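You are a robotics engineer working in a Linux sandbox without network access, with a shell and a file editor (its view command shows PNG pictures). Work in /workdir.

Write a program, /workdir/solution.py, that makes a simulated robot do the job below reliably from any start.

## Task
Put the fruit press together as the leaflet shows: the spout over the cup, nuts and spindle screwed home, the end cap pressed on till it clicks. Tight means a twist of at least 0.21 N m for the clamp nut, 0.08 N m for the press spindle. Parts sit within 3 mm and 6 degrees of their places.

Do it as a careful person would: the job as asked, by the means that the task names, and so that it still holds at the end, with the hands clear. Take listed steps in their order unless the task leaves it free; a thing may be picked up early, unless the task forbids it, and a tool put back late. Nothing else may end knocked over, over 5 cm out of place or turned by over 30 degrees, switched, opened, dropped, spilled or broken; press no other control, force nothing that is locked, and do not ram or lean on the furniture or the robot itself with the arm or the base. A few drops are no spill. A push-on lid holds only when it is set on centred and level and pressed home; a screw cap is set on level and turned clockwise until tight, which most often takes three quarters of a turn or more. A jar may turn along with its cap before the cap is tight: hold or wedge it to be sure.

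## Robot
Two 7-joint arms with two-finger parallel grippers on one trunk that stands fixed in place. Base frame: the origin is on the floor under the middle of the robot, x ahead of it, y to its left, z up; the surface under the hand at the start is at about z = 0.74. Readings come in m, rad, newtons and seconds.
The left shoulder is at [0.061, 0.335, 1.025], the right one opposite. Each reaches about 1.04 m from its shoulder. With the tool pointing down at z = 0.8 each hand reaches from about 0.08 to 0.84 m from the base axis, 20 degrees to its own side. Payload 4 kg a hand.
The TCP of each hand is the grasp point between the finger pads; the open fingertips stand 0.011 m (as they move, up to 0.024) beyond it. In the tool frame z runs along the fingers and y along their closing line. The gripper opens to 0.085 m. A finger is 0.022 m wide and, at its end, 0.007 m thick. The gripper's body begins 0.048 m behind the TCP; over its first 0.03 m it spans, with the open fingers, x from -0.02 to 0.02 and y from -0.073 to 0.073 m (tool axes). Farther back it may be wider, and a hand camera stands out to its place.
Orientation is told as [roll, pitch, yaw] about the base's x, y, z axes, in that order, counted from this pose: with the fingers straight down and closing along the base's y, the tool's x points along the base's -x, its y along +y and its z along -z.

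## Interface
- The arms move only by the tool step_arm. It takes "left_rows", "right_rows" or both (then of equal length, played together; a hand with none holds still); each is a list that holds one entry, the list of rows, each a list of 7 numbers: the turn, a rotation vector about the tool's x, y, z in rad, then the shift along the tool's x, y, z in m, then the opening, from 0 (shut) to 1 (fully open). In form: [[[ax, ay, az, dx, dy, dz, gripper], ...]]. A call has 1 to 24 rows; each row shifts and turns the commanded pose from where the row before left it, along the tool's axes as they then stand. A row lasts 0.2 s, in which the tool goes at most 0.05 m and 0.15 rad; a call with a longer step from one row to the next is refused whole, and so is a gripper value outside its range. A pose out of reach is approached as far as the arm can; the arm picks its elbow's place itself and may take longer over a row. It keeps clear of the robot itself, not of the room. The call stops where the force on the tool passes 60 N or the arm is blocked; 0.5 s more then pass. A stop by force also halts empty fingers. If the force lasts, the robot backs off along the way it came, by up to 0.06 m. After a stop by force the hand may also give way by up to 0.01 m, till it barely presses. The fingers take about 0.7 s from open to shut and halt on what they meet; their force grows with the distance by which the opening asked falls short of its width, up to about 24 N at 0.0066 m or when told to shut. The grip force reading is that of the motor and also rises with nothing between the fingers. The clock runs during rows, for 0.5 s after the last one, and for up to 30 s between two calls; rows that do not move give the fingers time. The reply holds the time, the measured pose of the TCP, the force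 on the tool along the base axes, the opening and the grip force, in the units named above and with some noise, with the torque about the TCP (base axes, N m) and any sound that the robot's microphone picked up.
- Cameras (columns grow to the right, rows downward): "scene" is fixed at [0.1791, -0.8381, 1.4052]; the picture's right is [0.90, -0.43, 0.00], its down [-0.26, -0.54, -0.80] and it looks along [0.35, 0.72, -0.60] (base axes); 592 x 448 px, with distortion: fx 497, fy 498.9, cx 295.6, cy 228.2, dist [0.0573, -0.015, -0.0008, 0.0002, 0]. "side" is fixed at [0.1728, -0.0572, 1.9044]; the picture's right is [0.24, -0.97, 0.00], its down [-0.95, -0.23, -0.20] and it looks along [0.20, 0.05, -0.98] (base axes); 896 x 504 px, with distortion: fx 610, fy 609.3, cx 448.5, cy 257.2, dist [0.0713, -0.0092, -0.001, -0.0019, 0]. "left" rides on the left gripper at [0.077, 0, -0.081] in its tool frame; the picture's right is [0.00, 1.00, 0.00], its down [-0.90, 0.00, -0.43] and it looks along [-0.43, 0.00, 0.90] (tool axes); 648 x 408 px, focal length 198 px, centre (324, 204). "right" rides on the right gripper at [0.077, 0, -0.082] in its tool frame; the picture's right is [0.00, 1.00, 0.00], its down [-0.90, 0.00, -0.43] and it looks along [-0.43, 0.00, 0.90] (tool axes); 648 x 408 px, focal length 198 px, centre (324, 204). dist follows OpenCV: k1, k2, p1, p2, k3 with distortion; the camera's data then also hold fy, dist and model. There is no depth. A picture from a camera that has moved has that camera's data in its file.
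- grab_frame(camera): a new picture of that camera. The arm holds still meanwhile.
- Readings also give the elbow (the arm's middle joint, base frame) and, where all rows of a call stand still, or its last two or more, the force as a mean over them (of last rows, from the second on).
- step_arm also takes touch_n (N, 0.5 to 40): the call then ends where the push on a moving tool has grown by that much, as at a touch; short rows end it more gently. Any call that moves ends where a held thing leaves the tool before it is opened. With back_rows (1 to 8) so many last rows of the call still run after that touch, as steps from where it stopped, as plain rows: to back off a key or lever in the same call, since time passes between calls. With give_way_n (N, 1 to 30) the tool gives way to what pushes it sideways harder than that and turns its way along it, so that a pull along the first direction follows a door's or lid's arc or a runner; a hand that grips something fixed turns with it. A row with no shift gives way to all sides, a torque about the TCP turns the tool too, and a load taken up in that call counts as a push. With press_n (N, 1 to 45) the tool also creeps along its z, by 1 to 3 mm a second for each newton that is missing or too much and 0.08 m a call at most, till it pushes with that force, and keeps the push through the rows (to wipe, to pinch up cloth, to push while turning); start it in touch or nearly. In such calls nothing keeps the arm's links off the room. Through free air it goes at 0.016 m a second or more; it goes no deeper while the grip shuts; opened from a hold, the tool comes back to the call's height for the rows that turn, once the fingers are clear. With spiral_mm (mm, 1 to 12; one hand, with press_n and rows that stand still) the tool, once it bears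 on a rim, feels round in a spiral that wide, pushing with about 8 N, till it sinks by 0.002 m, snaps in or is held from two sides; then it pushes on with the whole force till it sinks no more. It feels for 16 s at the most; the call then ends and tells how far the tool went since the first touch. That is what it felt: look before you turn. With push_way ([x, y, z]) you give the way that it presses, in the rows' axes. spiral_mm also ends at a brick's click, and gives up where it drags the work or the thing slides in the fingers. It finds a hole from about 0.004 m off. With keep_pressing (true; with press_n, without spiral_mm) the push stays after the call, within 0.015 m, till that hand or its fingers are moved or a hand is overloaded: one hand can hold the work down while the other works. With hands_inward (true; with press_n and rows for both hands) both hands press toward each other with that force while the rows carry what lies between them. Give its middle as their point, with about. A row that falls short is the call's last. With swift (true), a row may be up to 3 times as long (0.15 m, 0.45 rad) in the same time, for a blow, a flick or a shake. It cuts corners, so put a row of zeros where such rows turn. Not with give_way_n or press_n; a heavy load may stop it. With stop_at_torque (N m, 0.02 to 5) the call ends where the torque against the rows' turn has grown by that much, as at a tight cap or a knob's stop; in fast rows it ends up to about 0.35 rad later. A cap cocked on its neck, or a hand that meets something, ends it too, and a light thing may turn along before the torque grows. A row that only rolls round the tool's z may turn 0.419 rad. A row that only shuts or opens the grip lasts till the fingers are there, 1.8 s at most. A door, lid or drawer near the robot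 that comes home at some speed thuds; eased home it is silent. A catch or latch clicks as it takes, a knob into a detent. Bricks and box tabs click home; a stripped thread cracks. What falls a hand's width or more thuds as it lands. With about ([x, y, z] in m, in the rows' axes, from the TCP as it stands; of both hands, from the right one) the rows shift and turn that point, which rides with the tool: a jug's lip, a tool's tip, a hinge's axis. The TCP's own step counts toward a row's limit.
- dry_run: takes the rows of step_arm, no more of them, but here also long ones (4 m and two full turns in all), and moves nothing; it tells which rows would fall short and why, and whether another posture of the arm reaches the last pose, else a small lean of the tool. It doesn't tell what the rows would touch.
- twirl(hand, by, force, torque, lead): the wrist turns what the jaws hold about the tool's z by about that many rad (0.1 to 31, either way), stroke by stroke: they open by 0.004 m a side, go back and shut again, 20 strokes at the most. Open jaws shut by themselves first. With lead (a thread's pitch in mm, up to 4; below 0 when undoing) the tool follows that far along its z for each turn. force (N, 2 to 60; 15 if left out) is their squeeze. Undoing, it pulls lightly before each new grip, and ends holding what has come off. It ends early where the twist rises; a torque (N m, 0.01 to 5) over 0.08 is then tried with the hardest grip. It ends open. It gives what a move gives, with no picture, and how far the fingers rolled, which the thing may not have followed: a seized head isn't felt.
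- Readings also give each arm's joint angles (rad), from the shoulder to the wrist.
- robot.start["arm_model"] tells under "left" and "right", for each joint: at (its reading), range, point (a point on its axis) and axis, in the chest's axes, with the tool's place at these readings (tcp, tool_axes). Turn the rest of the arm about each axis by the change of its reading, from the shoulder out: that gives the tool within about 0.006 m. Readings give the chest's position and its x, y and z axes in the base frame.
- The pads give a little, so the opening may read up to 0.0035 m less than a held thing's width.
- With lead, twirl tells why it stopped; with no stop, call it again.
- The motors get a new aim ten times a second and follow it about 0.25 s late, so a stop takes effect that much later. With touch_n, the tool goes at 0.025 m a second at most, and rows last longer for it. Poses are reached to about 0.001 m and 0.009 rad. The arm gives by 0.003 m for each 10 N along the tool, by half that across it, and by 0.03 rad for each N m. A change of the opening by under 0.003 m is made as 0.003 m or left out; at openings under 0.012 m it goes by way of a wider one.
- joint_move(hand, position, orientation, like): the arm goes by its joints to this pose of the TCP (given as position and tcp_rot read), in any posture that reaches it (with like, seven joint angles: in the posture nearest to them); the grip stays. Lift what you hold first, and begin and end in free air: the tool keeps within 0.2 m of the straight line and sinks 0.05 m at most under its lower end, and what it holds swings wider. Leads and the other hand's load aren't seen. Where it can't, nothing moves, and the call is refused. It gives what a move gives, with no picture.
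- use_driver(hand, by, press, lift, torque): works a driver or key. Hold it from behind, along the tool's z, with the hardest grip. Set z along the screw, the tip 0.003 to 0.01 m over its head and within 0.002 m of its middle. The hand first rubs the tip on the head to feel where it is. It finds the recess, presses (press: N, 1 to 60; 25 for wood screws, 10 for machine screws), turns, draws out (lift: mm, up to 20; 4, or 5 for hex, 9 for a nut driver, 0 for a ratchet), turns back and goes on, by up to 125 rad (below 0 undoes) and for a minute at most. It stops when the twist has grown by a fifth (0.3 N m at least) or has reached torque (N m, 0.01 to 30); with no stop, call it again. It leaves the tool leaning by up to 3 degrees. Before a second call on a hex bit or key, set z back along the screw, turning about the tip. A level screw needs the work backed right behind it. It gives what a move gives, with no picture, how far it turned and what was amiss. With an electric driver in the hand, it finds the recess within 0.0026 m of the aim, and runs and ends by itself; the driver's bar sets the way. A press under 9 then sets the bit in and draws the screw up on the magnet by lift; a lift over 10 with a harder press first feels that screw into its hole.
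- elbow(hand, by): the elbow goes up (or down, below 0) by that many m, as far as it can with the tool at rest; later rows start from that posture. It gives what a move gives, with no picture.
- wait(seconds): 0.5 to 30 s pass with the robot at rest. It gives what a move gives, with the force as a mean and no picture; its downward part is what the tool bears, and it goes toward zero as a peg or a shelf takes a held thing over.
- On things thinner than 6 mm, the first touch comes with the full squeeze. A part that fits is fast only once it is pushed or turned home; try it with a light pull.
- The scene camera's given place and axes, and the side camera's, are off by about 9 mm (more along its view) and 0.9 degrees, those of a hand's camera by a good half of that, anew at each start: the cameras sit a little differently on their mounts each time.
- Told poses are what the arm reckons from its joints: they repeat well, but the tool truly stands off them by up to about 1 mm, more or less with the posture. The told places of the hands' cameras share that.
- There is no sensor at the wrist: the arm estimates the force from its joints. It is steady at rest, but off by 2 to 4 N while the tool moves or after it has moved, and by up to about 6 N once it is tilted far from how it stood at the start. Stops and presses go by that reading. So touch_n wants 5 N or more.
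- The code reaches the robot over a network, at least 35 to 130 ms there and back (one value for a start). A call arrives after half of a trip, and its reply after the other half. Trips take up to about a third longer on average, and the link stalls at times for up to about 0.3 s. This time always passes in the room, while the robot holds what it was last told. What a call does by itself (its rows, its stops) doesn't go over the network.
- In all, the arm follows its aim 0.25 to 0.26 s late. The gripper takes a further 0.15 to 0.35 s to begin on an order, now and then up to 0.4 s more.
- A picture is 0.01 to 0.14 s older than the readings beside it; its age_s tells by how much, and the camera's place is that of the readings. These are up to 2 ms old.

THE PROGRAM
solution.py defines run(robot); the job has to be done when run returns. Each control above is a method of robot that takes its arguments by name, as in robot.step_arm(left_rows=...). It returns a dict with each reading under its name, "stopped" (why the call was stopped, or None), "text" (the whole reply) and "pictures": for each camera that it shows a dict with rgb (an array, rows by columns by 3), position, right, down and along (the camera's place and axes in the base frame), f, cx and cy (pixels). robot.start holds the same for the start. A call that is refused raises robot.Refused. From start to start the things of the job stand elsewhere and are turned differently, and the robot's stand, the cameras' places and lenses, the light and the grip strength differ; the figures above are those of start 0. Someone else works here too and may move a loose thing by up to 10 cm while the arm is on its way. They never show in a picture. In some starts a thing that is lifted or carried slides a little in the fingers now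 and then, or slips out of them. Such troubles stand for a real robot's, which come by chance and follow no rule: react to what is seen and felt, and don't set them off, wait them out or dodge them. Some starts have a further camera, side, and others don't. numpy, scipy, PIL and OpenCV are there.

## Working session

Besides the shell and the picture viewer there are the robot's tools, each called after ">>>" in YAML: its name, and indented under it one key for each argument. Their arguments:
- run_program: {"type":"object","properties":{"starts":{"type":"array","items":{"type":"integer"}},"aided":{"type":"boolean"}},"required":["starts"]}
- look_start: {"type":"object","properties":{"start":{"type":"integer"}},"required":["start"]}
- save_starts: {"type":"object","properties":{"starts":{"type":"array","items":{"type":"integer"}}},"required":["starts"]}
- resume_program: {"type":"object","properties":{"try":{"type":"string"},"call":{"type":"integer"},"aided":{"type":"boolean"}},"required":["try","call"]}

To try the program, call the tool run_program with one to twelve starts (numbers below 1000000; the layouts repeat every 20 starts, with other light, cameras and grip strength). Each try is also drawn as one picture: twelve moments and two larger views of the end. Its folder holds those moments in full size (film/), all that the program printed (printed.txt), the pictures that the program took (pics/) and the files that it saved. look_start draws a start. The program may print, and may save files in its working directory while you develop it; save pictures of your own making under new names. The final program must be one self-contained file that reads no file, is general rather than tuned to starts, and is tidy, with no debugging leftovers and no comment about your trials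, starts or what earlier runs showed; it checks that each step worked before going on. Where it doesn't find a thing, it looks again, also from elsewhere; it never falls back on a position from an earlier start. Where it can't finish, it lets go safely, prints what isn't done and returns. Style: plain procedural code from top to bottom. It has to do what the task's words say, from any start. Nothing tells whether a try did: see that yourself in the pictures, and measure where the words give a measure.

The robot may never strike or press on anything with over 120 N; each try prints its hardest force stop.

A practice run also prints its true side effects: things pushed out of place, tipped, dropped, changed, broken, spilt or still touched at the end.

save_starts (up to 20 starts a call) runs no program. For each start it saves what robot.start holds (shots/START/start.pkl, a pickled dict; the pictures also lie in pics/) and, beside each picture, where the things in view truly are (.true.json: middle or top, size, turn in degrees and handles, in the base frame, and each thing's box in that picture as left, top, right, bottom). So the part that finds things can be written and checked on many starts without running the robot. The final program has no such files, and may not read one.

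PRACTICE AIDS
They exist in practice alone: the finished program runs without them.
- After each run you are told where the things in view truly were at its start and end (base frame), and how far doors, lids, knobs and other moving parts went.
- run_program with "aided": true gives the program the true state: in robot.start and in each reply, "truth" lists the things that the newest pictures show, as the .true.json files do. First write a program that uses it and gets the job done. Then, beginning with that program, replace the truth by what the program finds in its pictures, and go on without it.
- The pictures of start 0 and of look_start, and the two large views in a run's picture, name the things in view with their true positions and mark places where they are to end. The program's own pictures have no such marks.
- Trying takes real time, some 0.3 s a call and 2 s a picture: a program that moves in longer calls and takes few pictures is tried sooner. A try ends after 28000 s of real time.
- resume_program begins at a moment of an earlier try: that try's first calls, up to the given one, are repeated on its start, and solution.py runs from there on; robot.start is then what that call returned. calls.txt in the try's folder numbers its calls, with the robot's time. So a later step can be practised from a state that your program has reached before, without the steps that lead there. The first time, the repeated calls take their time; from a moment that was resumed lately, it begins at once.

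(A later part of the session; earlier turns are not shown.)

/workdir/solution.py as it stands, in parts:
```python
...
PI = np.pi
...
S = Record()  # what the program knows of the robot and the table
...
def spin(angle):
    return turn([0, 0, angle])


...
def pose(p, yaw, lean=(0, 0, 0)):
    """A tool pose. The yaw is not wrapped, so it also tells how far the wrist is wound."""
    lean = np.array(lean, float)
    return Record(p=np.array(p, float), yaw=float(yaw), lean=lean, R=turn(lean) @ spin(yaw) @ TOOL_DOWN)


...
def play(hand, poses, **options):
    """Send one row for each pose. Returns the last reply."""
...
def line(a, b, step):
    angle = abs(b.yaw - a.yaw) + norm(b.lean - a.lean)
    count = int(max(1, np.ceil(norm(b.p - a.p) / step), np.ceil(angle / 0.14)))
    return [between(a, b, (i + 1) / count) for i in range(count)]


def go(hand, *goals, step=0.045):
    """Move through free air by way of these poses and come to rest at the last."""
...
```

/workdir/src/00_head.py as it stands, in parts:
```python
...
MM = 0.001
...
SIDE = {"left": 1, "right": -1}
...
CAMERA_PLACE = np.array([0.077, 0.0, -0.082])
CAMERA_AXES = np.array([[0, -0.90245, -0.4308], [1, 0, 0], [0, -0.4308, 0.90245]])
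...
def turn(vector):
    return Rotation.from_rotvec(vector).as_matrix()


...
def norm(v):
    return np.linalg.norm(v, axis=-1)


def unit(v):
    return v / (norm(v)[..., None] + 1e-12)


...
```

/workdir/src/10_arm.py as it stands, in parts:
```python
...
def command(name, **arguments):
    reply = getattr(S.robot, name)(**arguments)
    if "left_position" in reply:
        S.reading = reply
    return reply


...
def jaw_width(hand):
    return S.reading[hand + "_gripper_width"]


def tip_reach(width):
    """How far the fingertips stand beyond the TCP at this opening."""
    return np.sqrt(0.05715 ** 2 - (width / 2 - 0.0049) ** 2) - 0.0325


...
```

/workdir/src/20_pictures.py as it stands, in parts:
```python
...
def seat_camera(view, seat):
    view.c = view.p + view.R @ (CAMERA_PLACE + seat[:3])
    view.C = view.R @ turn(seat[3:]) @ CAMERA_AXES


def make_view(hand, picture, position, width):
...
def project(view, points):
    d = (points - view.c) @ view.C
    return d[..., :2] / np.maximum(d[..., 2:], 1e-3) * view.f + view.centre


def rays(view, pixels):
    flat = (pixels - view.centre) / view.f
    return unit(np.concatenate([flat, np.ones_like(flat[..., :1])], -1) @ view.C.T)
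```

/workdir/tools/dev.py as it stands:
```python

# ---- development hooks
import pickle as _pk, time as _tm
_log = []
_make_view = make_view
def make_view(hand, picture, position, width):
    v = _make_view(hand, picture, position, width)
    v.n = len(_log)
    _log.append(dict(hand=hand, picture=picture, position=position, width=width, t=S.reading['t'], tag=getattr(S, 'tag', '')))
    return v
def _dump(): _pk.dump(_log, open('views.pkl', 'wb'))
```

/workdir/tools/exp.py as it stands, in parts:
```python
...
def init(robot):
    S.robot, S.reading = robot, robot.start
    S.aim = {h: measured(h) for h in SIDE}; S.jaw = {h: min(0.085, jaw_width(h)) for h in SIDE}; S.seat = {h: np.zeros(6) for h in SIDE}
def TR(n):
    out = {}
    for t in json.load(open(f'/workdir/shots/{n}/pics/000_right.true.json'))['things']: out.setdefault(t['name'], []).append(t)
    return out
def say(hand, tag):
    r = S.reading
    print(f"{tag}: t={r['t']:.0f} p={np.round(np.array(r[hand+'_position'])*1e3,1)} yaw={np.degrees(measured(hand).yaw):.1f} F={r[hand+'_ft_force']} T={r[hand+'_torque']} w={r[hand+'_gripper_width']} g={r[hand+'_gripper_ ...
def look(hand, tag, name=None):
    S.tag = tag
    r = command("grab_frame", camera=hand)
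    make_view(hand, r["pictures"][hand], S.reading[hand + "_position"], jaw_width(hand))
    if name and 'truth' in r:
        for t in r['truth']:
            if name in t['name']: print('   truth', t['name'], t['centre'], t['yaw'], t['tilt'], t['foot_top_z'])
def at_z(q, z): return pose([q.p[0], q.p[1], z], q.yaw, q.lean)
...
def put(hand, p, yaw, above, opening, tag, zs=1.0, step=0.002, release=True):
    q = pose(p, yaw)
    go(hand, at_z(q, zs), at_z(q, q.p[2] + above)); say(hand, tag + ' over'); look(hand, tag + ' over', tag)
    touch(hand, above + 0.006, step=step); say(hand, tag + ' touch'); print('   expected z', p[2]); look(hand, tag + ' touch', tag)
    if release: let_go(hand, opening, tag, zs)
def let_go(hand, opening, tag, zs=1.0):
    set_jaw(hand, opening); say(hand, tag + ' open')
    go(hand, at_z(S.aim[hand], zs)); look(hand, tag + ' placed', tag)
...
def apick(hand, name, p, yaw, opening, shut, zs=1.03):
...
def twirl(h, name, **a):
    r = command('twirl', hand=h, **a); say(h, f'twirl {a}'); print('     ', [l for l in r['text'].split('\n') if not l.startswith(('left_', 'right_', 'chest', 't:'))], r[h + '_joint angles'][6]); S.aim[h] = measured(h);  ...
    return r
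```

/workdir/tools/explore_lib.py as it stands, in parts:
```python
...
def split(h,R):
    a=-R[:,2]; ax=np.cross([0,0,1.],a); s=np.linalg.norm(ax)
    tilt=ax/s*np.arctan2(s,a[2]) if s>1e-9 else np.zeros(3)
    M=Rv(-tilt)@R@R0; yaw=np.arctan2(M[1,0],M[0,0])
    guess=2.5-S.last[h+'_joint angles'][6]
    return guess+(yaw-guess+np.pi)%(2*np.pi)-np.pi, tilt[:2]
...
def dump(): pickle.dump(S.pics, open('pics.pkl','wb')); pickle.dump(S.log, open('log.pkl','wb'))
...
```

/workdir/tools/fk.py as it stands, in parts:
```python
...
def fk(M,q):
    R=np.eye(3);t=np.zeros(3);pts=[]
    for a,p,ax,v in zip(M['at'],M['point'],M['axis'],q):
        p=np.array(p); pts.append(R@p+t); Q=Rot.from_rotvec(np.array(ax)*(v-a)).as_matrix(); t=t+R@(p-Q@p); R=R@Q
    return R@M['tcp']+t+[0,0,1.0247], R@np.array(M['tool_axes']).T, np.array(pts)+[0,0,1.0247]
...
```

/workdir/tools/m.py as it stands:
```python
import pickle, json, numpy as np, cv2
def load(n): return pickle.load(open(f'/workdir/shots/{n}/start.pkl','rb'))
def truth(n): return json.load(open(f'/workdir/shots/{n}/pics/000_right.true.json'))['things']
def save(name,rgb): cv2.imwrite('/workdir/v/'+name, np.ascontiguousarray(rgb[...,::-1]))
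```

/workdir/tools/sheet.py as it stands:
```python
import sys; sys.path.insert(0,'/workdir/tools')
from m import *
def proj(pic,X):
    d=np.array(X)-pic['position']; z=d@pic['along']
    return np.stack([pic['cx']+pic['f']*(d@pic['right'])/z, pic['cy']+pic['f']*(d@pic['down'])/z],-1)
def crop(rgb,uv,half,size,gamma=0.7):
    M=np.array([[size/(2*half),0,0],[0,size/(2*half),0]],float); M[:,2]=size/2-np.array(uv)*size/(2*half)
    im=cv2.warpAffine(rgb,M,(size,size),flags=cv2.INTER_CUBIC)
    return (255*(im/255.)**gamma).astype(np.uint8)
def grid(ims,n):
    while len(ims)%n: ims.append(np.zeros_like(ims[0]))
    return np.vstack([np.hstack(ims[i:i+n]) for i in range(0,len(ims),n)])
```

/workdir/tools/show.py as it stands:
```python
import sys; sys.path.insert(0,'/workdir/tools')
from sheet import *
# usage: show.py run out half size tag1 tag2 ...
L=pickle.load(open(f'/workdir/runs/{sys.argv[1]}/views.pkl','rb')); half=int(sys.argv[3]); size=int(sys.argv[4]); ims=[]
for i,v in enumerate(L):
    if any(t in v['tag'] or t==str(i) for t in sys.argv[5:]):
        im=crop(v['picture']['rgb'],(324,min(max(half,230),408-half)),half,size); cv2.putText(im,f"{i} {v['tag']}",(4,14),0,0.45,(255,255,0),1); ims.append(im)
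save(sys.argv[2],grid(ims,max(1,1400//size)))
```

View /workdir/v/a.png

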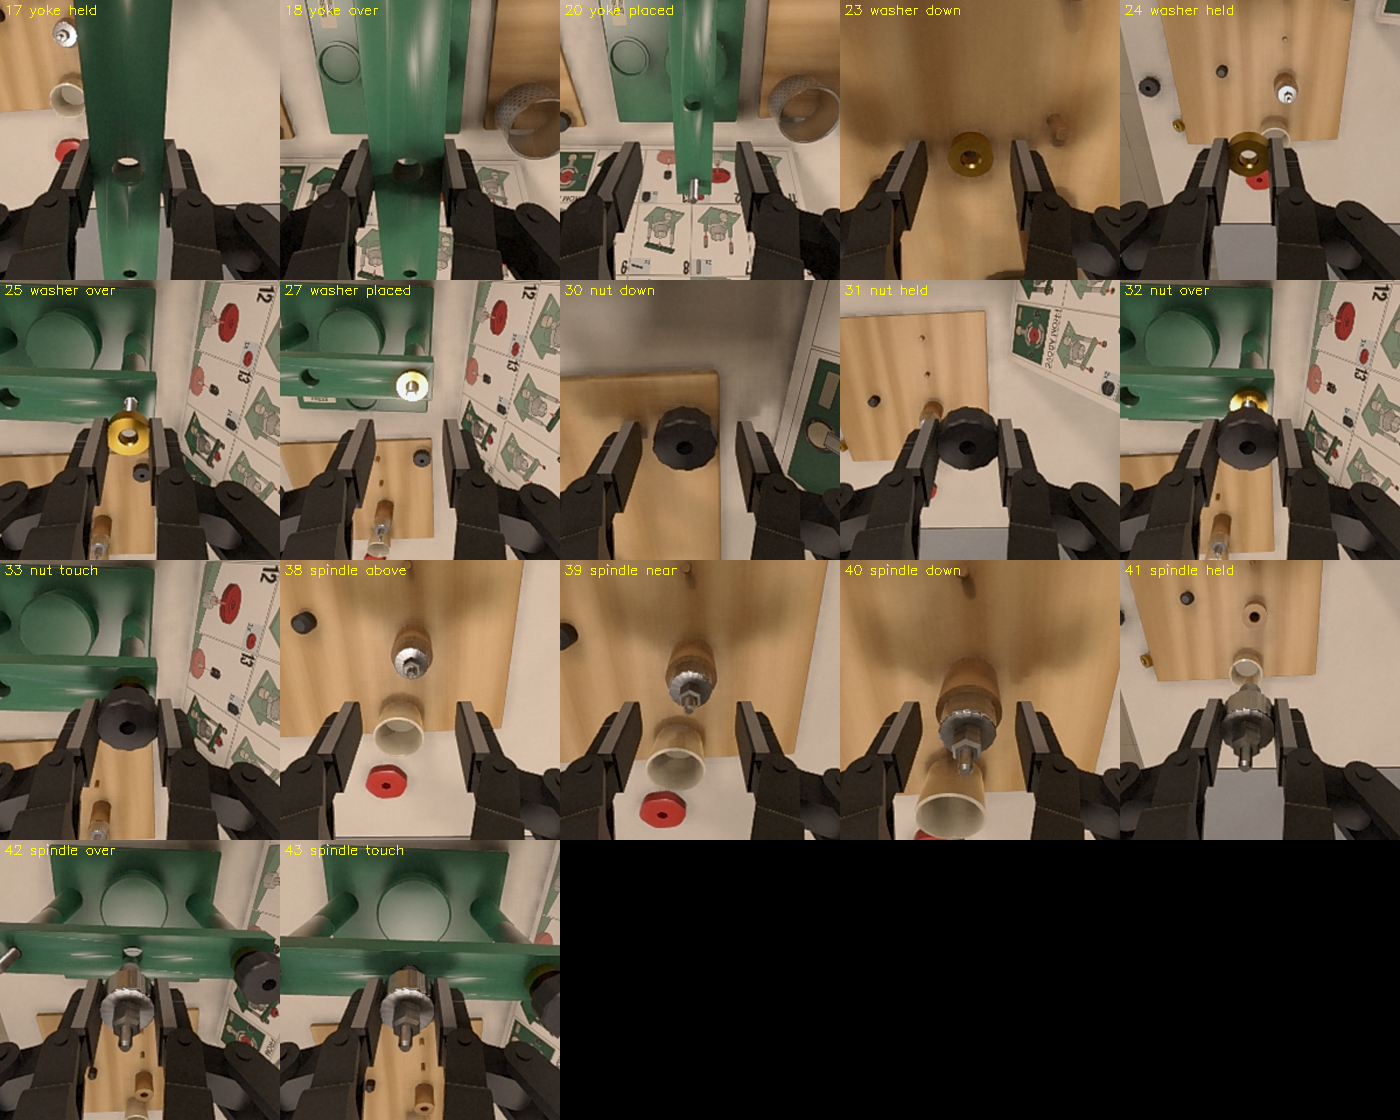

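```bash
cd /workdir; cat > /tmp/e5.py <<'EOF'
def run(robot):
    init(robot); T = TR(1); S.jaw = {'left': 0.085, 'right': 0.042}
    by = np.radians(-2); O = np.array([0.484, 0.003, 0]); B = spin(by)
    W = lambda x, y, z: O + B @ [x, y, z]
    xy = lambda t, z: np.array([*t['centre'][:2], z])
    try:
        h = 'right'
        go(h, at_z(S.aim[h], 1.03)); S.jaw[h] = 0.046
        q = pose(W(0.082, 0, 0.952), -PI / 2); go(h, at_z(q, 1.03), at_z(q, 1.0), q, step=0.02)
        twirl(h, 'nut', by=31, force=15, torque=0.35, lead=1.25)
        twirl(h, 'nut', by=2, force=15, torque=0.35, lead=1.25)
        twirl(h, 'nut', by=2, force=15, torque=0.6, lead=1.25)
        go(h, at_z(S.aim[h], 1.03))
        apick(h, 'wheel', xy(T['hand wheel'][0], 0.7625), -PI / 2, 0.075, 0)
        put(h, W(0, 0, 0.927 + 0.0225), -PI / 2, 0.03, 0.07, 'wheel', release=False, step=0.0015, zs=1.03)
        for k in range(8):
            a = S.aim[h]
            play(h, line(a, pose(a.p, a.yaw - 0.15), 1) * 1 + [pose(a.p, a.yaw - 0.15)] * 2, press_n=6); say(h, 'turn'); look(h, 'wheel turn', 'wheel')
        let_go(h, 0.07, 'wheel', 1.03)
        apick(h, 'cap', xy(T['end cap'][0], 0.7785), -PI / 2, 0.04, 0)
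        put(h, W(0, 0, 0.939 + 0.0285), -PI / 2, 0.02, 0.03, 'cap', release=False, step=0.0015, zs=1.03)
        for n in (10, 20, 30, 40):
            r = play(h, [S.aim[h]] * 5, press_n=n); say(h, f'press {n}'); look(h, 'cap press', 'cap'); print([l for l in r['text'].split('\n') if not l.startswith(('left_', 'right_', 'chest', 't:'))])
        let_go(h, 0.03, 'cap', 1.03)
        look(h, 'end', 'wheel'); look(h, 'end', 'spindle')
    except Trouble as e: print(e, S.reading['text'][-400:])
    _dump()
EOF
cat src/*.py tools/dev.py tools/exp.py /tmp/e5.py > solution.py
```

```text
(no output)
```

>>> resume_program:
  try: "012_start1"
  call: 134
  aided: true

```text
start 1: the program ran to its end; ended at 586 s after 71 calls; force stops 0; side effects: none; picture: runs/013_start1/film.png
truly, at the start (base frame, m): press base middle [0.483, -0.027, 0.837], turned -2.0 degrees; juice cup middle [0.485, -0.442, 0.768], turned -14.0 degrees; juice tray middle [0.596, 0.308, 0.764], turned 73.0 degrees; press basket middle [0.557, 0.153, 0.777], turned -160.0 degrees; strainer disc middle [0.326, 0.136, 0.76], turned 92.0 degrees; plunger middle [0.351, 0.291, 0.785], turned 52.0 degrees; yoke bar middle [0.579, -0.393, 0.758], turned 88.0 degrees; hand wheel middle [0.46, -0.558, 0.746], turned -143.0 degrees; spacer sleeve middle [0.478, -0.242, 0.78], turned 178.0 degrees; thick washer middle [0.316, -0.433, 0.749], turned 29.0 degrees; spacer sleeve middle [0.501, -0.302, 0.78], turned -156.0 degrees; thick washer middle [0.454, -0.301, 0.754], turned 110.0 degrees; press spindle middle [0.501, -0.352, 0.787], turned 92.0 degrees; end cap middle [0.402, -0.33, 0.759], turned -163.0 degrees; clamp nut middle [0.576, -0.214, 0.759], turned -68.0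 degrees; clamp nut middle [0.28, -0.359, 0.749], turned -97.0 degrees
truly, at the end (base frame, m): press base middle [0.483, -0.027, 0.837], turned -2.0 degrees; juice cup middle [0.485, -0.442, 0.768], turned -14.0 degrees; juice tray middle [0.596, 0.308, 0.764], turned 73.0 degrees; press basket middle [0.557, 0.153, 0.777], turned -160.0 degrees; strainer disc middle [0.326, 0.136, 0.76], turned 92.0 degrees; plunger middle [0.351, 0.291, 0.785], turned 52.0 degrees; yoke bar middle [0.484, 0.003, 0.903], turned 178.0 degrees; hand wheel middle [0.484, 0.003, 0.933], turned -155.0 degrees; spacer sleeve middle [0.566, 0.001, 0.865], turned -155.0 degrees; thick washer middle [0.315, -0.433, 0.75], turned 29.0 degrees; spacer sleeve middle [0.402, 0.006, 0.865], turned -128.0 degrees; thick washer middle [0.566, 0.0, 0.915], turned 112.0 degrees; press spindle middle [0.484, 0.003, 0.912], turned 93.0 degrees; end cap middle [0.484, 0.003, 0.948], turned -159.0 degrees; clamp nut middle [0.566, 0.0, 0.929], turned -10.0 degrees; clamp nut middle [0.28, -0.359, 0.749], turned -97.0 degrees
T=[0.13, 0.03, 0.64] w=0.0568 g=41.9 stop= {}
   truth hand wheel [0.484, 0.003, 0.933] -156.0 0 [0.927, 0.939]
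wheel open: t=553 p=[485.5   3.7 943.6] yaw=-157.8 F=[0.8, -0.3, 0.0] T=[0.2, 0.11, 0.04] w=0.0704 g=0.2 stop= {}
   truth hand wheel [0.484, 0.003, 0.933] -155.0 0 [0.927, 0.939]
cap shut: t=566 p=[ 400.6 -329.7  778.2] yaw=-90.0 F=[-0.6, -0.4, 0.4] T=[0.19, -0.06, 0.02] w=0.0176 g=42.1 stop= {}
   truth end cap [0.401, -0.329, 1.011] -164.0 0 [1.002, 1.02]
cap over: t=571 p=[483.2   3.4 987.1] yaw=-90.0 F=[0.0, 0.7, -0.3] T=[-0.02, 0.05, 0.0] w=0.0176 g=42.2 stop= {}
   truth end cap [0.483, 0.003, 0.968] -164.0 0 [0.959, 0.977]
cap touch: t=575 p=[483.7   3.3 968.8] yaw=-90.0 F=[1.2, 0.1, 0.5] T=[0.02, 0.01, 0.14] w=0.0176 g=41.6 stop=stopped in row 17 (right hand): the force on the tool changed by as mu {}
   expected z 0.9674999999999999
   truth end cap [0.484, 0.003, 0.95] -164.0 0 [0.941, 0.959]
press 10: t=577 p=[483.6   3.5 968.7] yaw=-90.1 F=[0.7, -0.4, 8.8] T=[0.09, 0.0, 0.12] w=0.0176 g=42.3 stop= {}
   truth end cap [0.484, 0.003, 0.95] -164.0 1 [0.94, 0.959]
["right joints allow a turn about the tool's z of: [4.538, -2.793]"]
press 20: t=578 p=[483.9   4.1 968.5] yaw=-90.1 F=[-0.8, -2.8, 20.0] T=[0.03, 0.06, 0.12] w=0.0176 g=41.7 stop= {}
   truth end cap [0.484, 0.004, 0.949] -164.0 1 [0.94, 0.959]
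["right joints allow a turn about the tool's z of: [4.538, -2.793]"]
press 30: t=580 p=[483.8   4.  963.6] yaw=-90.2 F=[-1.3, -2.5, 27.9] T=[-0.14, 0.05, -0.04] w=0.0176 g=41.8 stop= {'heard': 'snap'}
   truth end cap [0.484, 0.004, 0.948] -159.0 0 [0.939, 0.957]
["right joints allow a turn about the tool's z of: [4.538, -2.793]", 'heard: snap']
press 40: t=582 p=[483.8   4.1 963.5] yaw=-90.2 F=[-3.2, -4.8, 40.7] T=[-0.29, 0.23, -0.01] w=0.0176 g=41.9 stop= {}
   truth end cap [0.484, 0.004, 0.948] -158.0 0 [0.939, 0.957]
["right joints allow a turn about the tool's z of: [4.712, -2.793]"]
cap open: t=584 p=[484.    4.3 963.6] yaw=-90.2 F=[0.2, -0.2, -0.6] T=[0.11, -0.04, -0.07] w=0.03 g=0.1 stop= {}
the right arm fell short of its goal: None 574]
right_ft_force: [0.7, -0.3, -1.7]
right_torque: [0.17, 0.12, -0.12]
right_gripper_width: 0.03
right_gripper_force: 0.1
right_joint angles: [0.325, 0.672, -0.679, 1.175, 0.407, 1.424, 0.616]
right_elbow: [0.307, -0.2541, 1.3571]
right joints allow a turn about the tool's z of: [4.189, -2.793]
chest position: [-0.0, 0.0002, 1.0249]
chest axes: [[1.0, 0.0, 0.0], [0.0, 1.0, 0.0], [0.0, 0.0, 1.0]]
```

```bash
cd /workdir; grep -vE "sleeve|\[0.28, |\[0.316" runs/013_start1/printed.txt | head -34 | cut -c1-230;  python3 tools/show.py 013_start1 a.png 90 280 "wheel near" "wheel down" "wheel held" "wheel over" "wheel touch" "wheel placed" "cap" 9 10 11 12; tail -5 runs/013_start1/calls.txt
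```

```text
twirl {'by': 31, 'force': 15, 'torque': 0.35, 'lead': 1.25}: t=464 p=[566.5   0.5 949.9] yaw=-320.6 F=[-1.1, 0.0, -1.3] T=[0.05, -0.25, -0.02] w=0.0476 g=0.1 stop= {'fingers rolled': 16.581, 'strokes': 6}
      ['fingers rolled: 16.581', 'strokes: 6'] -2.794
   truth clamp nut [0.566, 0.0, 0.929] -141.0 0 [0.92, 0.939]
twirl {'by': 2, 'force': 15, 'torque': 0.35, 'lead': 1.25}: t=487 p=[566.3   0.4 950.1] yaw=-314.8 F=[-0.2, 0.2, -0.2] T=[0.07, -0.07, -0.01] w=0.0476 g=0.1 stop= {'fingers rolled': 2.007, 'strokes': 2}
      ['fingers rolled: 2.007', 'strokes: 2'] -2.702
   truth clamp nut [0.566, 0.0, 0.929] 104.0 0 [0.92, 0.939]
twirl {'by': 2, 'force': 15, 'torque': 0.6, 'lead': 1.25}: t=510 p=[566.5   0.8 950.3] yaw=-308.7 F=[1.5, 0.5, -0.1] T=[0.05, 0.21, -0.13] w=0.0476 g=0.1 stop= {'fingers rolled': 2.007, 'strokes': 2}
      ['fingers rolled: 2.007', 'strokes: 2'] -2.613
   truth clamp nut [0.566, 0.0, 0.929] -10.0 0 [0.919, 0.938]
wheel shut: t=527 p=[ 460.2 -557.5  762.7] yaw=-90.1 F=[0.5, -0.6, -0.8] T=[0.25, 0.19, -0.07] w=0.0564 g=41.8 stop= {}
   truth hand wheel [0.46, -0.558, 1.013] -143.0 0 [1.007, 1.019]
wheel over: t=533 p=[484.6   4.1 980. ] yaw=-90.1 F=[-1.4, -0.9, -2.5] T=[0.13, -0.2, -0.04] w=0.0564 g=41.5 stop= {}
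   truth hand wheel [0.485, 0.004, 0.963] -143.0 0 [0.957, 0.969]
wheel touch: t=538 p=[484.1   3.9 949.8] yaw=-90.1 F=[-1.4, -0.8, 1.3] T=[0.32, -0.23, 0.09] w=0.0564 g=41.4 stop=stopped in row 23 (right hand): the force on the tool changed by as mu {}
   expected z 0.9495
   truth hand wheel [0.484, 0.004, 0.933] -143.0 0 [0.927, 0.939]
turn: t=540 p=[484.2   3.8 949.7] yaw=-98.5 F=[-2.3, 0.0, 5.6] T=[-0.08, -0.06, 0.16] w=0.0564 g=41.9 stop= {}
   truth hand wheel [0.484, 0.004, 0.933] -151.0 0 [0.927, 0.939]
turn: t=542 p=[484.5   4.3 949.3] yaw=-107.2 F=[-0.7, -0.4, 4.4] T=[0.18, -0.04, 0.08] w=0.0556 g=39.8 stop= {}
   truth hand wheel [0.485, 0.003, 0.933] -155.0 0 [0.927, 0.939]
turn: t=543 p=[484.9   5.1 948.6] yaw=-113.8 F=[0.1, 0.5, 5.5] T=[-0.04, 0.14, 1.09] w=0.0556 g=38.4 stop= {}
   truth hand wheel [0.484, 0.003, 0.933] -156.0 0 [0.927, 0.939]
turn: t=545 p=[485.2   4.9 947.5] yaw=-123.2 F=[-0.2, -1.1, 5.8] T=[0.09, -0.18, 0.78] w=0.0568 g=42.4 stop= {}
   truth hand wheel [0.484, 0.003, 0.933] -156.0 0 [0.927, 0.939]
turn: t=546 p=[485.2   4.8 946.8] yaw=-132.4 F=[-0.1, -0.5, 5.4] T=[0.21, 0.05, 0.42] w=0.0564 g=41.3 stop= {}
   truth hand wheel [0.484, 0.003, 0.933] -156.0 0 [0.927, 0.939]
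turn: t=548 p=[485.7   4.6 946.2] yaw=-140.3 F=[0.9, -0.5, 5.3] T=[-0.06, 0.21, 0.67] w=0.0552 g=37.7 stop= {}
   truth hand wheel [0.484, 0.003, 0.933] -156.0 0 [0.927, 0.939]
turn: t=549 p=[485.5   4.5 945. ] yaw=-148.6 F=[0.5, -1.3, 5.2] T=[0.02, -0.03, 0.89] w=0.0564 g=40.9 stop= {}
   truth hand wheel [0.484, 0.003, 0.933] -156.0 0 [0.927, 0.939]
turn: t=551 p=[485.5   3.8 943.6] yaw=-158.0 F=[1.0, -2.2, 5.1] T=[0.13, 0.03, 0.64] w=0.0568 g=41.9 stop= {}
   truth hand wheel [0.484, 0.003, 0.933] -156.0 0 [0.927, 0.939]
wheel open: t=553 p=[485.5   3.7 943.6] yaw=-157.8 F=[0.8, -0.3, 0.0] T=[0.2, 0.11, 0.04] w=0.0704 g=0.2 stop= {}
   truth hand wheel [0.484, 0.003, 0.933] -155.0 0 [0.927, 0.939]
201 580.4 s grab_frame
202 582.0 s step_arm
203 582.1 s grab_frame
204 584.5 s step_arm
205 585.8 s step_arm
```

View /workdir/v/a.png

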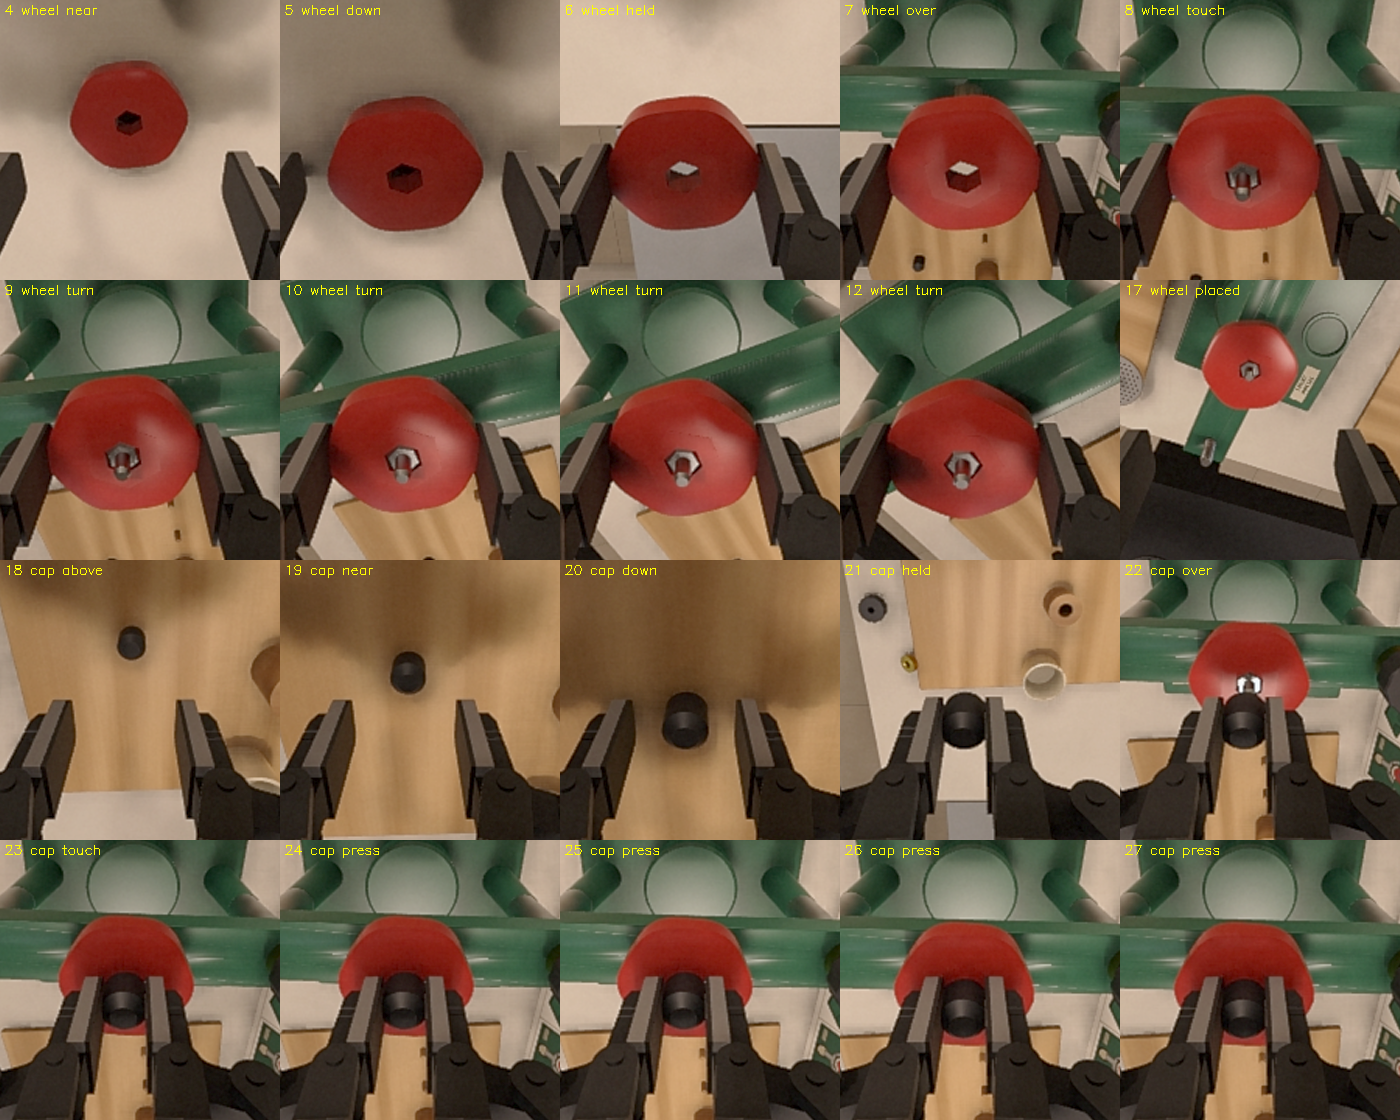

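```bash
cd /workdir; cat tools/fk.py; python3 - <<'EOF'
import sys; sys.path.insert(0,'tools')
from m import *
from scipy.spatial.transform import Rotation as R
s=load(1); m=s['arm_model']['right']
print(m.keys() if hasattr(m,'keys') else m)
q=[0.325, 0.672, -0.679, 1.175, 0.407, 1.424, 0.616]
J=m['joints']; p=np.array(m['tcp'])
for j,a in list(zip(J,q))[::-1]:
    p=R.from_rotvec(np.array(j['axis'])*(a-j['at'])).apply(p-j['point'])+j['point']
print(p+[0,0,1.0249])
EOF
```

```text
import sys; sys.path.insert(0,'/workdir/tools')
from m import *
from scipy.spatial.transform import Rotation as Rot
from scipy.optimize import least_squares
def fk(M,q):
    R=np.eye(3);t=np.zeros(3);pts=[]
    for a,p,ax,v in zip(M['at'],M['point'],M['axis'],q):
        p=np.array(p); pts.append(R@p+t); Q=Rot.from_rotvec(np.array(ax)*(v-a)).as_matrix(); t=t+R@(p-Q@p); R=R@Q
    return R@M['tcp']+t+[0,0,1.0247], R@np.array(M['tool_axes']).T, np.array(pts)+[0,0,1.0247]
if __name__=='__main__':
    s=load(0)
    for h,sd in (('left',1),('right',-1)):
        M=s['arm_model'][h]
        for P in ([0.42,sd*0.55,1.06],[0.45,0,0.9],[0.25,0,0.78],[0.25,-sd*0.25,0.78]):
            R=Rot.from_euler('z',sd*1.0).as_matrix()@np.diag([-1,1,-1])
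            def f(q):
                p,Q,_=fk(M,q); return np.r_[p-P,Rot.from_matrix(Q@R.T).as_rotvec(),q[2]*0.1]
            o=least_squares(f,[0,0.4,0,1.4,0,1.4,1.5]); print(h,P,np.round(o.x,2),round(o.cost,6),np.round(fk(M,o.x)[2][3],2))
dict_keys(['at', 'range', 'point', 'axis', 'slides', 'tcp', 'tool_axes'])Traceback (most recent call last):
  File "<stdin>", line 7, in <module>
KeyError: 'joints'
```

```bash
cd /workdir; python3 - <<'EOF'
import sys; sys.path.insert(0,'tools')
from fk import *
s=load(1); m=s['arm_model']['right']
p,R,_=fk(m,[0.325, 0.672, -0.679, 1.175, 0.407, 1.424, 0.616]); print(p,R.round(3))
print(m['range'])
EOF
tail -22 runs/013_start1/printed.txt | head -14 | cut -c1-200
```

```text
[0.48368548 0.00350092 1.00373313] [[ 0.004  1.     0.001]
 [ 1.    -0.004  0.   ]
 [ 0.     0.001 -1.   ]]
[[-3.05433, 3.05433], [-2.19911, 2.19911], [-3.05433, 3.05433], [0.03491, 2.53073], [-3.05433, 3.05433], [-2.04204, 2.04204], [-3.05433, 3.05433]]
   truth end cap [0.484, 0.003, 0.95] -164.0 1 [0.94, 0.959]
["right joints allow a turn about the tool's z of: [4.538, -2.793]"]
press 20: t=578 p=[483.9   4.1 968.5] yaw=-90.1 F=[-0.8, -2.8, 20.0] T=[0.03, 0.06, 0.12] w=0.0176 g=41.7 stop= {}
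   truth end cap [0.484, 0.004, 0.949] -164.0 1 [0.94, 0.959]
["right joints allow a turn about the tool's z of: [4.538, -2.793]"]
press 30: t=580 p=[483.8   4.  963.6] yaw=-90.2 F=[-1.3, -2.5, 27.9] T=[-0.14, 0.05, -0.04] w=0.0176 g=41.8 stop= {'heard': 'snap'}
   truth end cap [0.484, 0.004, 0.948] -159.0 0 [0.939, 0.957]
["right joints allow a turn about the tool's z of: [4.538, -2.793]", 'heard: snap']
press 40: t=582 p=[483.8   4.1 963.5] yaw=-90.2 F=[-3.2, -4.8, 40.7] T=[-0.29, 0.23, -0.01] w=0.0176 g=41.9 stop= {}
   truth end cap [0.484, 0.004, 0.948] -158.0 0 [0.939, 0.957]
["right joints allow a turn about the tool's z of: [4.712, -2.793]"]
cap open: t=584 p=[484.    4.3 963.6] yaw=-90.2 F=[0.2, -0.2, -0.6] T=[0.11, -0.04, -0.07] w=0.03 g=0.1 stop= {}
the right arm fell short of its goal: None 574]
right_ft_force: [0.7, -0.3, -1.7]
```

```bash
cd /workdir; cat > src/30_calibrate.py <<'EOF'


# ---------------------------------------------------------------- calibration

def in_picture(view, points, pixels):
    """Which of these points the picture shows, leaving out the lower part that the hand fills."""
    u, v = pixels[..., 0], pixels[..., 1]
    return ((points - view.c) @ view.C[:, 2] > 0.02) & (u > 3) & (u < 644) & (v > 3) & (v < 226)


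def features(view):
    """SIFT features of the picture as it would look from straight above."""
    i, j = np.mgrid[-330:330, -330:330]
    height = view.c[2] - S.table

    def ground(i, j):
        return view.c + height * np.stack([i / 260, j / 260, -np.ones_like(i)], -1)

    points = ground(i, j) + (view.p - view.c) * [1, 1, 0]
    pixels = project(view, points).astype(np.float32)
    grey = cv2.remap(cv2.cvtColor(view.rgb, cv2.COLOR_RGB2GRAY), pixels, None, cv2.INTER_CUBIC)
    sift = cv2.SIFT_create(1500, contrastThreshold=0.02, enable_precise_upscale=True)
    keys, codes = sift.detectAndCompute(grey, in_picture(view, points, pixels).astype(np.uint8))
    spots = np.array([key.pt for key in keys]).reshape(-1, 2) - 330
    return project(view, ground(spots[:, 1], spots[:, 0]) + (view.p - view.c) * [1, 1, 0]), codes


def matches(views):
    found, pairs = [features(view) for view in views], []
    for i, j in zip(*np.triu_indices(len(views), 1)):
        if norm(views[i].c - views[j].c) > 0.04 and min(len(found[i][0]), len(found[j][0])) > 5:
            good = [a for a, b in cv2.BFMatcher().knnMatch(found[i][1], found[j][1], k=2)
                    if a.distance < 0.7 * b.distance]
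            if len(good) > 5:
                pairs.append((views[i], views[j], found[i][0][[a.queryIdx for a in good]],
                              found[j][0][[a.trainIdx for a in good]]))
    return pairs


def ray_misses(seat, views, pairs):
    """By how many pixels the rays of matched features miss each other with the camera seated so."""
    for view in views:
        seat_camera(view, seat)
    misses = []
    for a, b, in_a, in_b in pairs:
        stride = unit(b.c - a.c)
        across_a, across_b = np.cross(stride, rays(a, in_a)), np.cross(stride, rays(b, in_b))
        misses.append(a.f * np.sum(across_a * rays(b, in_b), 1) / np.hypot(norm(across_a), norm(across_b)))
    return np.concatenate(misses + [seat * 20])


def calibrate(hand, views):
    """Find how the camera sits on the hand. Returns the points in space that the pictures agree on."""
    pairs, seat = matches(views), np.zeros(6)
    for scale in (5, 1.5, 0.4):
        seat = least_squares(ray_misses, seat, args=(views, pairs), loss="cauchy", f_scale=scale, x_scale=MM).x
    S.seat[hand] = seat
    points = [np.zeros((0, 3))]
    for a, b, in_a, in_b in pairs:
        good = abs(ray_misses(seat, views, [(a, b, in_a, in_b)])[:-6]) < 0.6
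        ray_a, ray_b = rays(a, in_a), rays(b, in_b)
        across = np.cross(ray_a, ray_b)
        depth = np.sum(np.cross(b.c - a.c, ray_b) * across, 1) / (norm(across) ** 2 + 1e-12)
        points.append((a.c + depth[:, None] * ray_a)[good & (norm(across) > 0.15) & (depth > 0.1) & (depth < 0.7)])
    return np.vstack(points)
EOF
cat > tools/lib.py <<'EOF'
import sys, glob, pickle, time, json, os; sys.path.insert(0,'/workdir/tools')
exec(''.join(open(f).read() for f in sorted(glob.glob('/workdir/src/*.py'))))
from sheet import crop, grid, save
from m import truth
np.set_printoptions(suppress=True,linewidth=200,precision=3)
cv2.setNumThreads(1)
def survey_file(n): return f"/workdir/runs/{'006' if n<9 else '007'}_start{n}/views.pkl"
def load_views(f,seat=None):
    S.seat=seat or {h:np.zeros(6) for h in SIDE}; S.table=0.74; V=[]
    for d in pickle.load(open(f,'rb')):
        v=make_view(d['hand'],d['picture'],d['position'],d['width']); v.tag=d['tag']; v.n=len(V); V.append(v)
    return V
def survey(n):
    seat,S.cloud=pickle.load(open(f'/workdir/v/cal_{n}.pkl','rb')); return load_views(survey_file(n),seat)
EOF
cat > /tmp/c.py <<'EOF'
exec(open('/workdir/tools/lib.py').read())
for n in map(int,sys.argv[1:]):
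    V=load_views(survey_file(n)); t=time.time(); cl=[]; s=''
    for h in SIDE:
        W=[v for v in V if v.hand==h]; p=calibrate(h,W); cl.append(p); seat=S.seat[h].copy()
        pairs=matches(W); o=[]
        for k in range(2):
            o.append(least_squares(ray_misses,seat,args=(W,pairs[k::2]),loss='cauchy',f_scale=0.4,x_scale=MM).x)
        b=p[(abs(p[:,2]-0.75)<0.006),2]
        s+=f" {h[0]} {np.round(seat*1e3,1)} d{np.round(abs(o[0]-o[1])*1e3,1)} n{len(p)} z{np.median(b)*1e3:.1f}"
    pickle.dump((S.seat,np.vstack(cl)),open(f'/workdir/v/cal_{n}.pkl','wb'))
    print(n,s,flush=True)
EOF
export OMP_NUM_THREADS=1 OPENBLAS_NUM_THREADS=1; time (python3 /tmp/c.py 0 1 2 3 4 5 6 7 8 9 > /tmp/o1 & python3 /tmp/c.py 10 11 12 13 14 15 16 17 18 19 > /tmp/o2; wait); cat /tmp/o1 /tmp/o2 | sed 's/  */ /g'
```

```text
0 l [-6.5 -1.2 4.4 -0.6 4.4 0.1] d[1.6 1.2 1. 2.4 4.3 0.3] n504 z751.1 r [ 2.9 0.4 -4.5 -0.3 3.7 8.7] d[1.6 0.7 1. 1.5 4.5 0. ] n685 z753.4
1 l [-5.1 -2.1 0.4 0.6 -7.6 -2.9] d[11.6 0.7 1.4 3.3 29.6 0.6] n352 z752.7 r [-1.8 6.6 3.1 -0.8 -3.7 3. ] d[0.4 0.6 0.2 2. 1. 0.6] n697 z754.2
2 l [ 0.7 1.3 -0.3 -7. -7.4 -5.4] d[2.2 1.2 0.5 2.7 6.4 0.6] n499 z752.4 r [-2.6 -2.7 -5.5 5.5 10.6 2. ] d[1.1 0. 2.7 0.3 2.5 0.4] n524 z750.0
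3 l [-1.1 3.9 1.9 -4.3 12. -3.8] d[3.7 0.8 0.7 1. 9.2 1.8] n606 z754.0 r [ 1.9 0. 0.7 -2.3 5. 1.5] d[2.3 0.1 0.8 0.7 5.3 1.5] n618 z754.8
4 l [ -5.4 4.5 8. -4.8 -0.5 -10. ] d[0.5 0.1 0.5 0.3 1.7 0.5] n730 z754.2 r [ -1.9 -1.1 12.7 -12.3 3.9 -1.6] d[2.8 0.1 1. 0.6 6.7 3.2] n635 z752.1
5 l [-7. 3. 1. -0.6 -6.2 -5.1] d[0.9 0.4 0.1 0.7 1.9 0.9] n666 z754.2 r [-2.3 2.5 -3.4 -1.3 -9.4 5.7] d[0.8 0.8 0.6 1.7 3. 0.1] n518 z752.9
6 l [ 5.2 3.3 -10.4 1.3 -1.3 2. ] d[1.5 0.1 0.8 0.2 3.9 0. ] n916 z754.6 r [-0.5 -1.3 6.9 -3.3 -5.3 8.8] d[ 8.6 0.4 0. 0.2 21.8 1.2] n408 z752.2
7 l [ 4. 3.5 8. -2.3 2.8 -3.6] d[2.9 0.8 0.5 1.5 7.9 0.2] n437 z753.2 r [ 0.7 1.1 -4.5 1.9 -2.6 4.6] d[ 6.3 0.5 1.2 2. 16.3 2.2] n587 z750.9
8 l [ -1.9 -2.8 -6. -1.6 -11.4 -3.1] d[2.7 0.2 1.2 0.3 7.2 1.3] n778 z752.1 r [ 2.9 -2.6 4.3 0.2 -4.1 9. ] d[0.1 1.8 0.5 3.8 0.3 1.2] n591 z751.0
9 l [ 1.8 0.5 -11.1 2. 0.9 -0.6] d[0.6 0.5 0.2 1.2 1.8 0.1] n563 z750.4 r [ 5.1 -1.1 0.3 2.8 -3.5 2.8] d[3.4 1. 1.5 1.6 9.4 2.1] n637 z750.9
10 l [ 0.7 2.7 3.7 2.7 -6.8 -1. ] d[ 8.6 1.1 1.8 2.7 23.2 2.9] n441 z753.9 r [ 1. 1.7 2.8 -0.1 -4.2 -11.1] d[1.9 0.4 0.5 0.5 5.3 0.6] n540 z753.2
11 l [ 9.3 3.5 -5.6 1.5 -1.5 3.6] d[ 6.4 0.7 2.2 1.6 16.4 0.1] n606 z751.1 r [ 1. -3.1 -3.4 6.8 1.1 -4. ] d[2.4 1.3 1.1 3.6 7.3 1.5] n420 z751.9
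12 l [ 2.4 -1.6 2.4 1. -3.6 0.8] d[ 5.5 0.3 0.5 0.7 14.9 3.2] n517 z750.3 r [ 0.1 1. 9.4 -8. -4.3 -0.2] d[ 4.3 0.9 2.8 2.3 13.8 3.7] n564 z752.0
13 l [ 6.3 4.6 0.3 -1.2 0. -5.5] d[ 5. 0.3 0. 1.7 12.7 3.9] n671 z754.1 r [ 2.9 -5.9 -1.4 0.1 -7.2 -5.3] d[1.3 0.2 1.2 0.5 3.3 0.5] n657 z753.1
14 l [-1.7 0.4 -2.1 12.1 9.9 -2.5] d[2.4 0. 2.1 0. 6.4 1.4] n590 z753.9 r [ 0.2 1.2 11.3 2.2 -1.6 -5.8] d[0.5 0.2 0.4 0.6 1.7 0.8] n401 z750.6
15 l [5.8 3.5 2.9 3.1 2.9 4.1] d[1.8 1.5 1.3 4.1 3.7 0.7] n503 z754.3 r [ 6.6 -3.5 -4.8 -14.2 -3.1 3.2] d[1.3 0.2 1.2 0.2 3.3 1.3] n439 z753.7
16 l [ 2.2 2.9 -5.9 3.5 3.4 5.4] d[1.1 1. 0.2 1.4 3.8 0.9] n588 z751.1 r [ 0.6 -2.2 -1.8 -4. -1.6 1.5] d[2.4 1.8 0.8 4. 8.1 0.7] n514 z749.4
17 l [ 5. -6.1 1.7 -5.8 4.7 -8.7] d[1.1 0.5 0.2 1.2 2.7 0.2] n648 z753.7 r [ 7.2 -0.2 7.5 -1.9 -14.2 10.1] d[3. 0.1 1.1 0.6 8.1 0. ] n467 z752.1
18 l [-3.5 8.3 -5.1 4.9 -1.4 3.9] d[ 4.1 0.5 0.1 1.1 11.4 0.8] n496 z751.9 r [ 5.8 2.7 -9.3 -7.9 -6. 6.1] d[2.6 0.6 1. 1.6 7.5 1.7] n451 z751.5
19 l [-5.9 -0.8 1.1 0.2 -3.2 3.7] d[2.2 0.1 1.5 0.5 6.3 0. ] n667 z751.8 r [ 1.6 -1.1 0.6 2.1 8.9 3.6] d[0.7 0.7 0.3 1.9 1.8 0.8] n437 z750.8
real	1m29.599s
user	2m50.172s
sys	0m5.502s
```

```bash
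cd /workdir; cat > src/20_pictures.py <<'EOF'


# ---------------------------------------------------------------- pictures

def hand_boxes(width):
    """The hand as boxes in the tool frame: least and greatest x, y and z. The first two are the pads."""
    inner, tip = width / 2 / MM, tip_reach(width) / MM
    half = [(-11, inner, tip - 37, 11, inner + 7.5, tip),
            (-11, inner, tip - 37, 11, inner + 13, tip - 6),
            (-11, inner, tip - 37, 11, inner + 17, tip - 11),
            (-14, inner, tip - 55, 14, inner + 22, tip - 17),
            (-19, inner, tip - 70, 19, inner + 30, tip - 42),
            (-20, 0, -110, 20, 64 + inner / 4, tip - 62)]
    boxes = [b for x0, y0, z0, x1, y1, z1 in half for b in ((x0, y0, z0, x1, y1, z1), (x0, -y1, z0, x1, -y0, z1))]
    boxes += [(-20, -45, -110, 20, 45, -46), (-40, -45, -160, 40, 45, -76),
              (30, -26, -130, 104, 26, -60), (-62, -62, -330, 62, 62, -135)]
    return np.array(boxes).reshape(-1, 2, 3) * MM


def corners_of(box):
    return np.stack(np.meshgrid(*box.T), -1).reshape(-1, 3)


def seat_camera(view, seat):
    view.c = view.p + view.R @ (CAMERA_PLACE + seat[:3])
    view.C = view.R @ turn(seat[3:]) @ CAMERA_AXES


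def project(view, points):
    d = (points - view.c) @ view.C
    return d[..., :2] / np.maximum(d[..., 2:], 1e-3) * view.f + view.centre


def rays(view, pixels):
    flat = (pixels - view.centre) / view.f
    return unit(np.concatenate([flat, np.ones_like(flat[..., :1])], -1) @ view.C.T)


def sample(image, pixels):
    """The image between its pixels; pixels is a 2-D array of (column, row) pairs."""
    return cv2.remap(image, pixels.astype(np.float32), None, cv2.INTER_LINEAR)


def edge_field(tone, valid, blur=0.7):
    """Edges as doubled-angle vectors, about 1 long on the crest of any edge that stands out of the grain."""
    soft = cv2.GaussianBlur(tone, (0, 0), blur)
    gx, gy = cv2.Scharr(soft, -1, 1, 0) / 32, cv2.Scharr(soft, -1, 0, 1) / 32
    field = np.dstack([np.sum(gx * gx - gy * gy, 2), np.sum(2 * gx * gy, 2)])
    power = np.hypot(field[..., 0], field[..., 1])
    grain = 6 * np.percentile(power[valid], 35) + 1e-4
    return field / (cv2.dilate(power, np.ones((3, 3))) + grain)[..., None]


def make_view(hand, picture, position, width):
    axes = np.stack([picture["right"], picture["down"], picture["along"]], 1) @ CAMERA_AXES.T
    view = Record(hand=hand, rgb=picture["rgb"], p=np.array(position), R=Rotation.from_matrix(axes).as_matrix(),
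                  f=picture["f"], centre=np.array([picture["cx"], picture["cy"]]) - 0.5, width=width)
    seat_camera(view, S.seat[hand])
    view.clear = np.zeros(view.rgb.shape[:2], np.uint8)
    view.clear[3:-3, 3:-3] = 1
    for box in hand_boxes(width)[:13]:
        outline = project(view, view.p + corners_of(box) @ view.R.T).round().astype(np.int32)
        cv2.fillConvexPoly(view.clear, cv2.convexHull(outline), 0)
    view.clear = cv2.erode(view.clear, np.ones((5, 5)))
    view.tone = np.sqrt(view.rgb / np.percentile(view.rgb[view.clear > 0], 80, axis=0)).astype(np.float32)
    view.edges = edge_field(view.tone, view.clear > 0)
    return view


def snap(hand):
    picture = command("grab_frame", camera=hand)["pictures"][hand]
    return make_view(hand, picture, S.reading[hand + "_position"], jaw_width(hand))


def shown(view, points):
    """Which of these points lie in the picture and not behind the hand."""
    u, v = np.moveaxis(project(view, points).round().clip(0, [647, 407]).astype(int), -1, 0)
    return (view.clear[v, u] > 0) & ((points - view.c) @ view.C[:, 2] > 0.02)
EOF
cat > /tmp/f.py <<'EOF'
exec(open('/workdir/tools/lib.py').read())
ims=[]
for n,h in ((4,'left'),(9,'right')):
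    V=[v for v in survey(n) if v.hand==h]; v=V[0]
    im=(np.median([w.tone for w in V],0)*230).clip(0,255).astype(np.uint8)
    K=5; o=np.array([220,200]); big=cv2.resize(im[200:290,220:430],None,fx=K,fy=K,interpolation=cv2.INTER_CUBIC)
    for b in hand_boxes(v.width)[:2]:
        c=corners_of(b); uv=(project(v,v.p+c@v.R.T)-o+0.5)*K-0.5
        for i in range(8):
            for j in range(i):
                if np.sum(c[i]!=c[j])==1: cv2.line(big,tuple(uv[i].round().astype(int)),tuple(uv[j].round().astype(int)),(255,0,0),1)
    ims.append(big); print(v.width)
V=load_views('runs/012_start1/views.pkl',pickle.load(open('v/cal_1.pkl','rb'))[0])
m=[ (v.rgb*(0.6+0.4*v.clear[...,None])).astype(np.uint8) for v in (V[24],V[30])]
for k,v in enumerate((V[24],V[30])): m[k][cv2.morphologyEx(v.clear,cv2.MORPH_GRADIENT,np.ones((2,2)))>0]=(0,255,255)
save('a.png',np.vstack(ims+[cv2.resize(np.hstack(m),(1050,330))]))
EOF
python3 /tmp/f.py
```

```text
0.0851
0.0852
```

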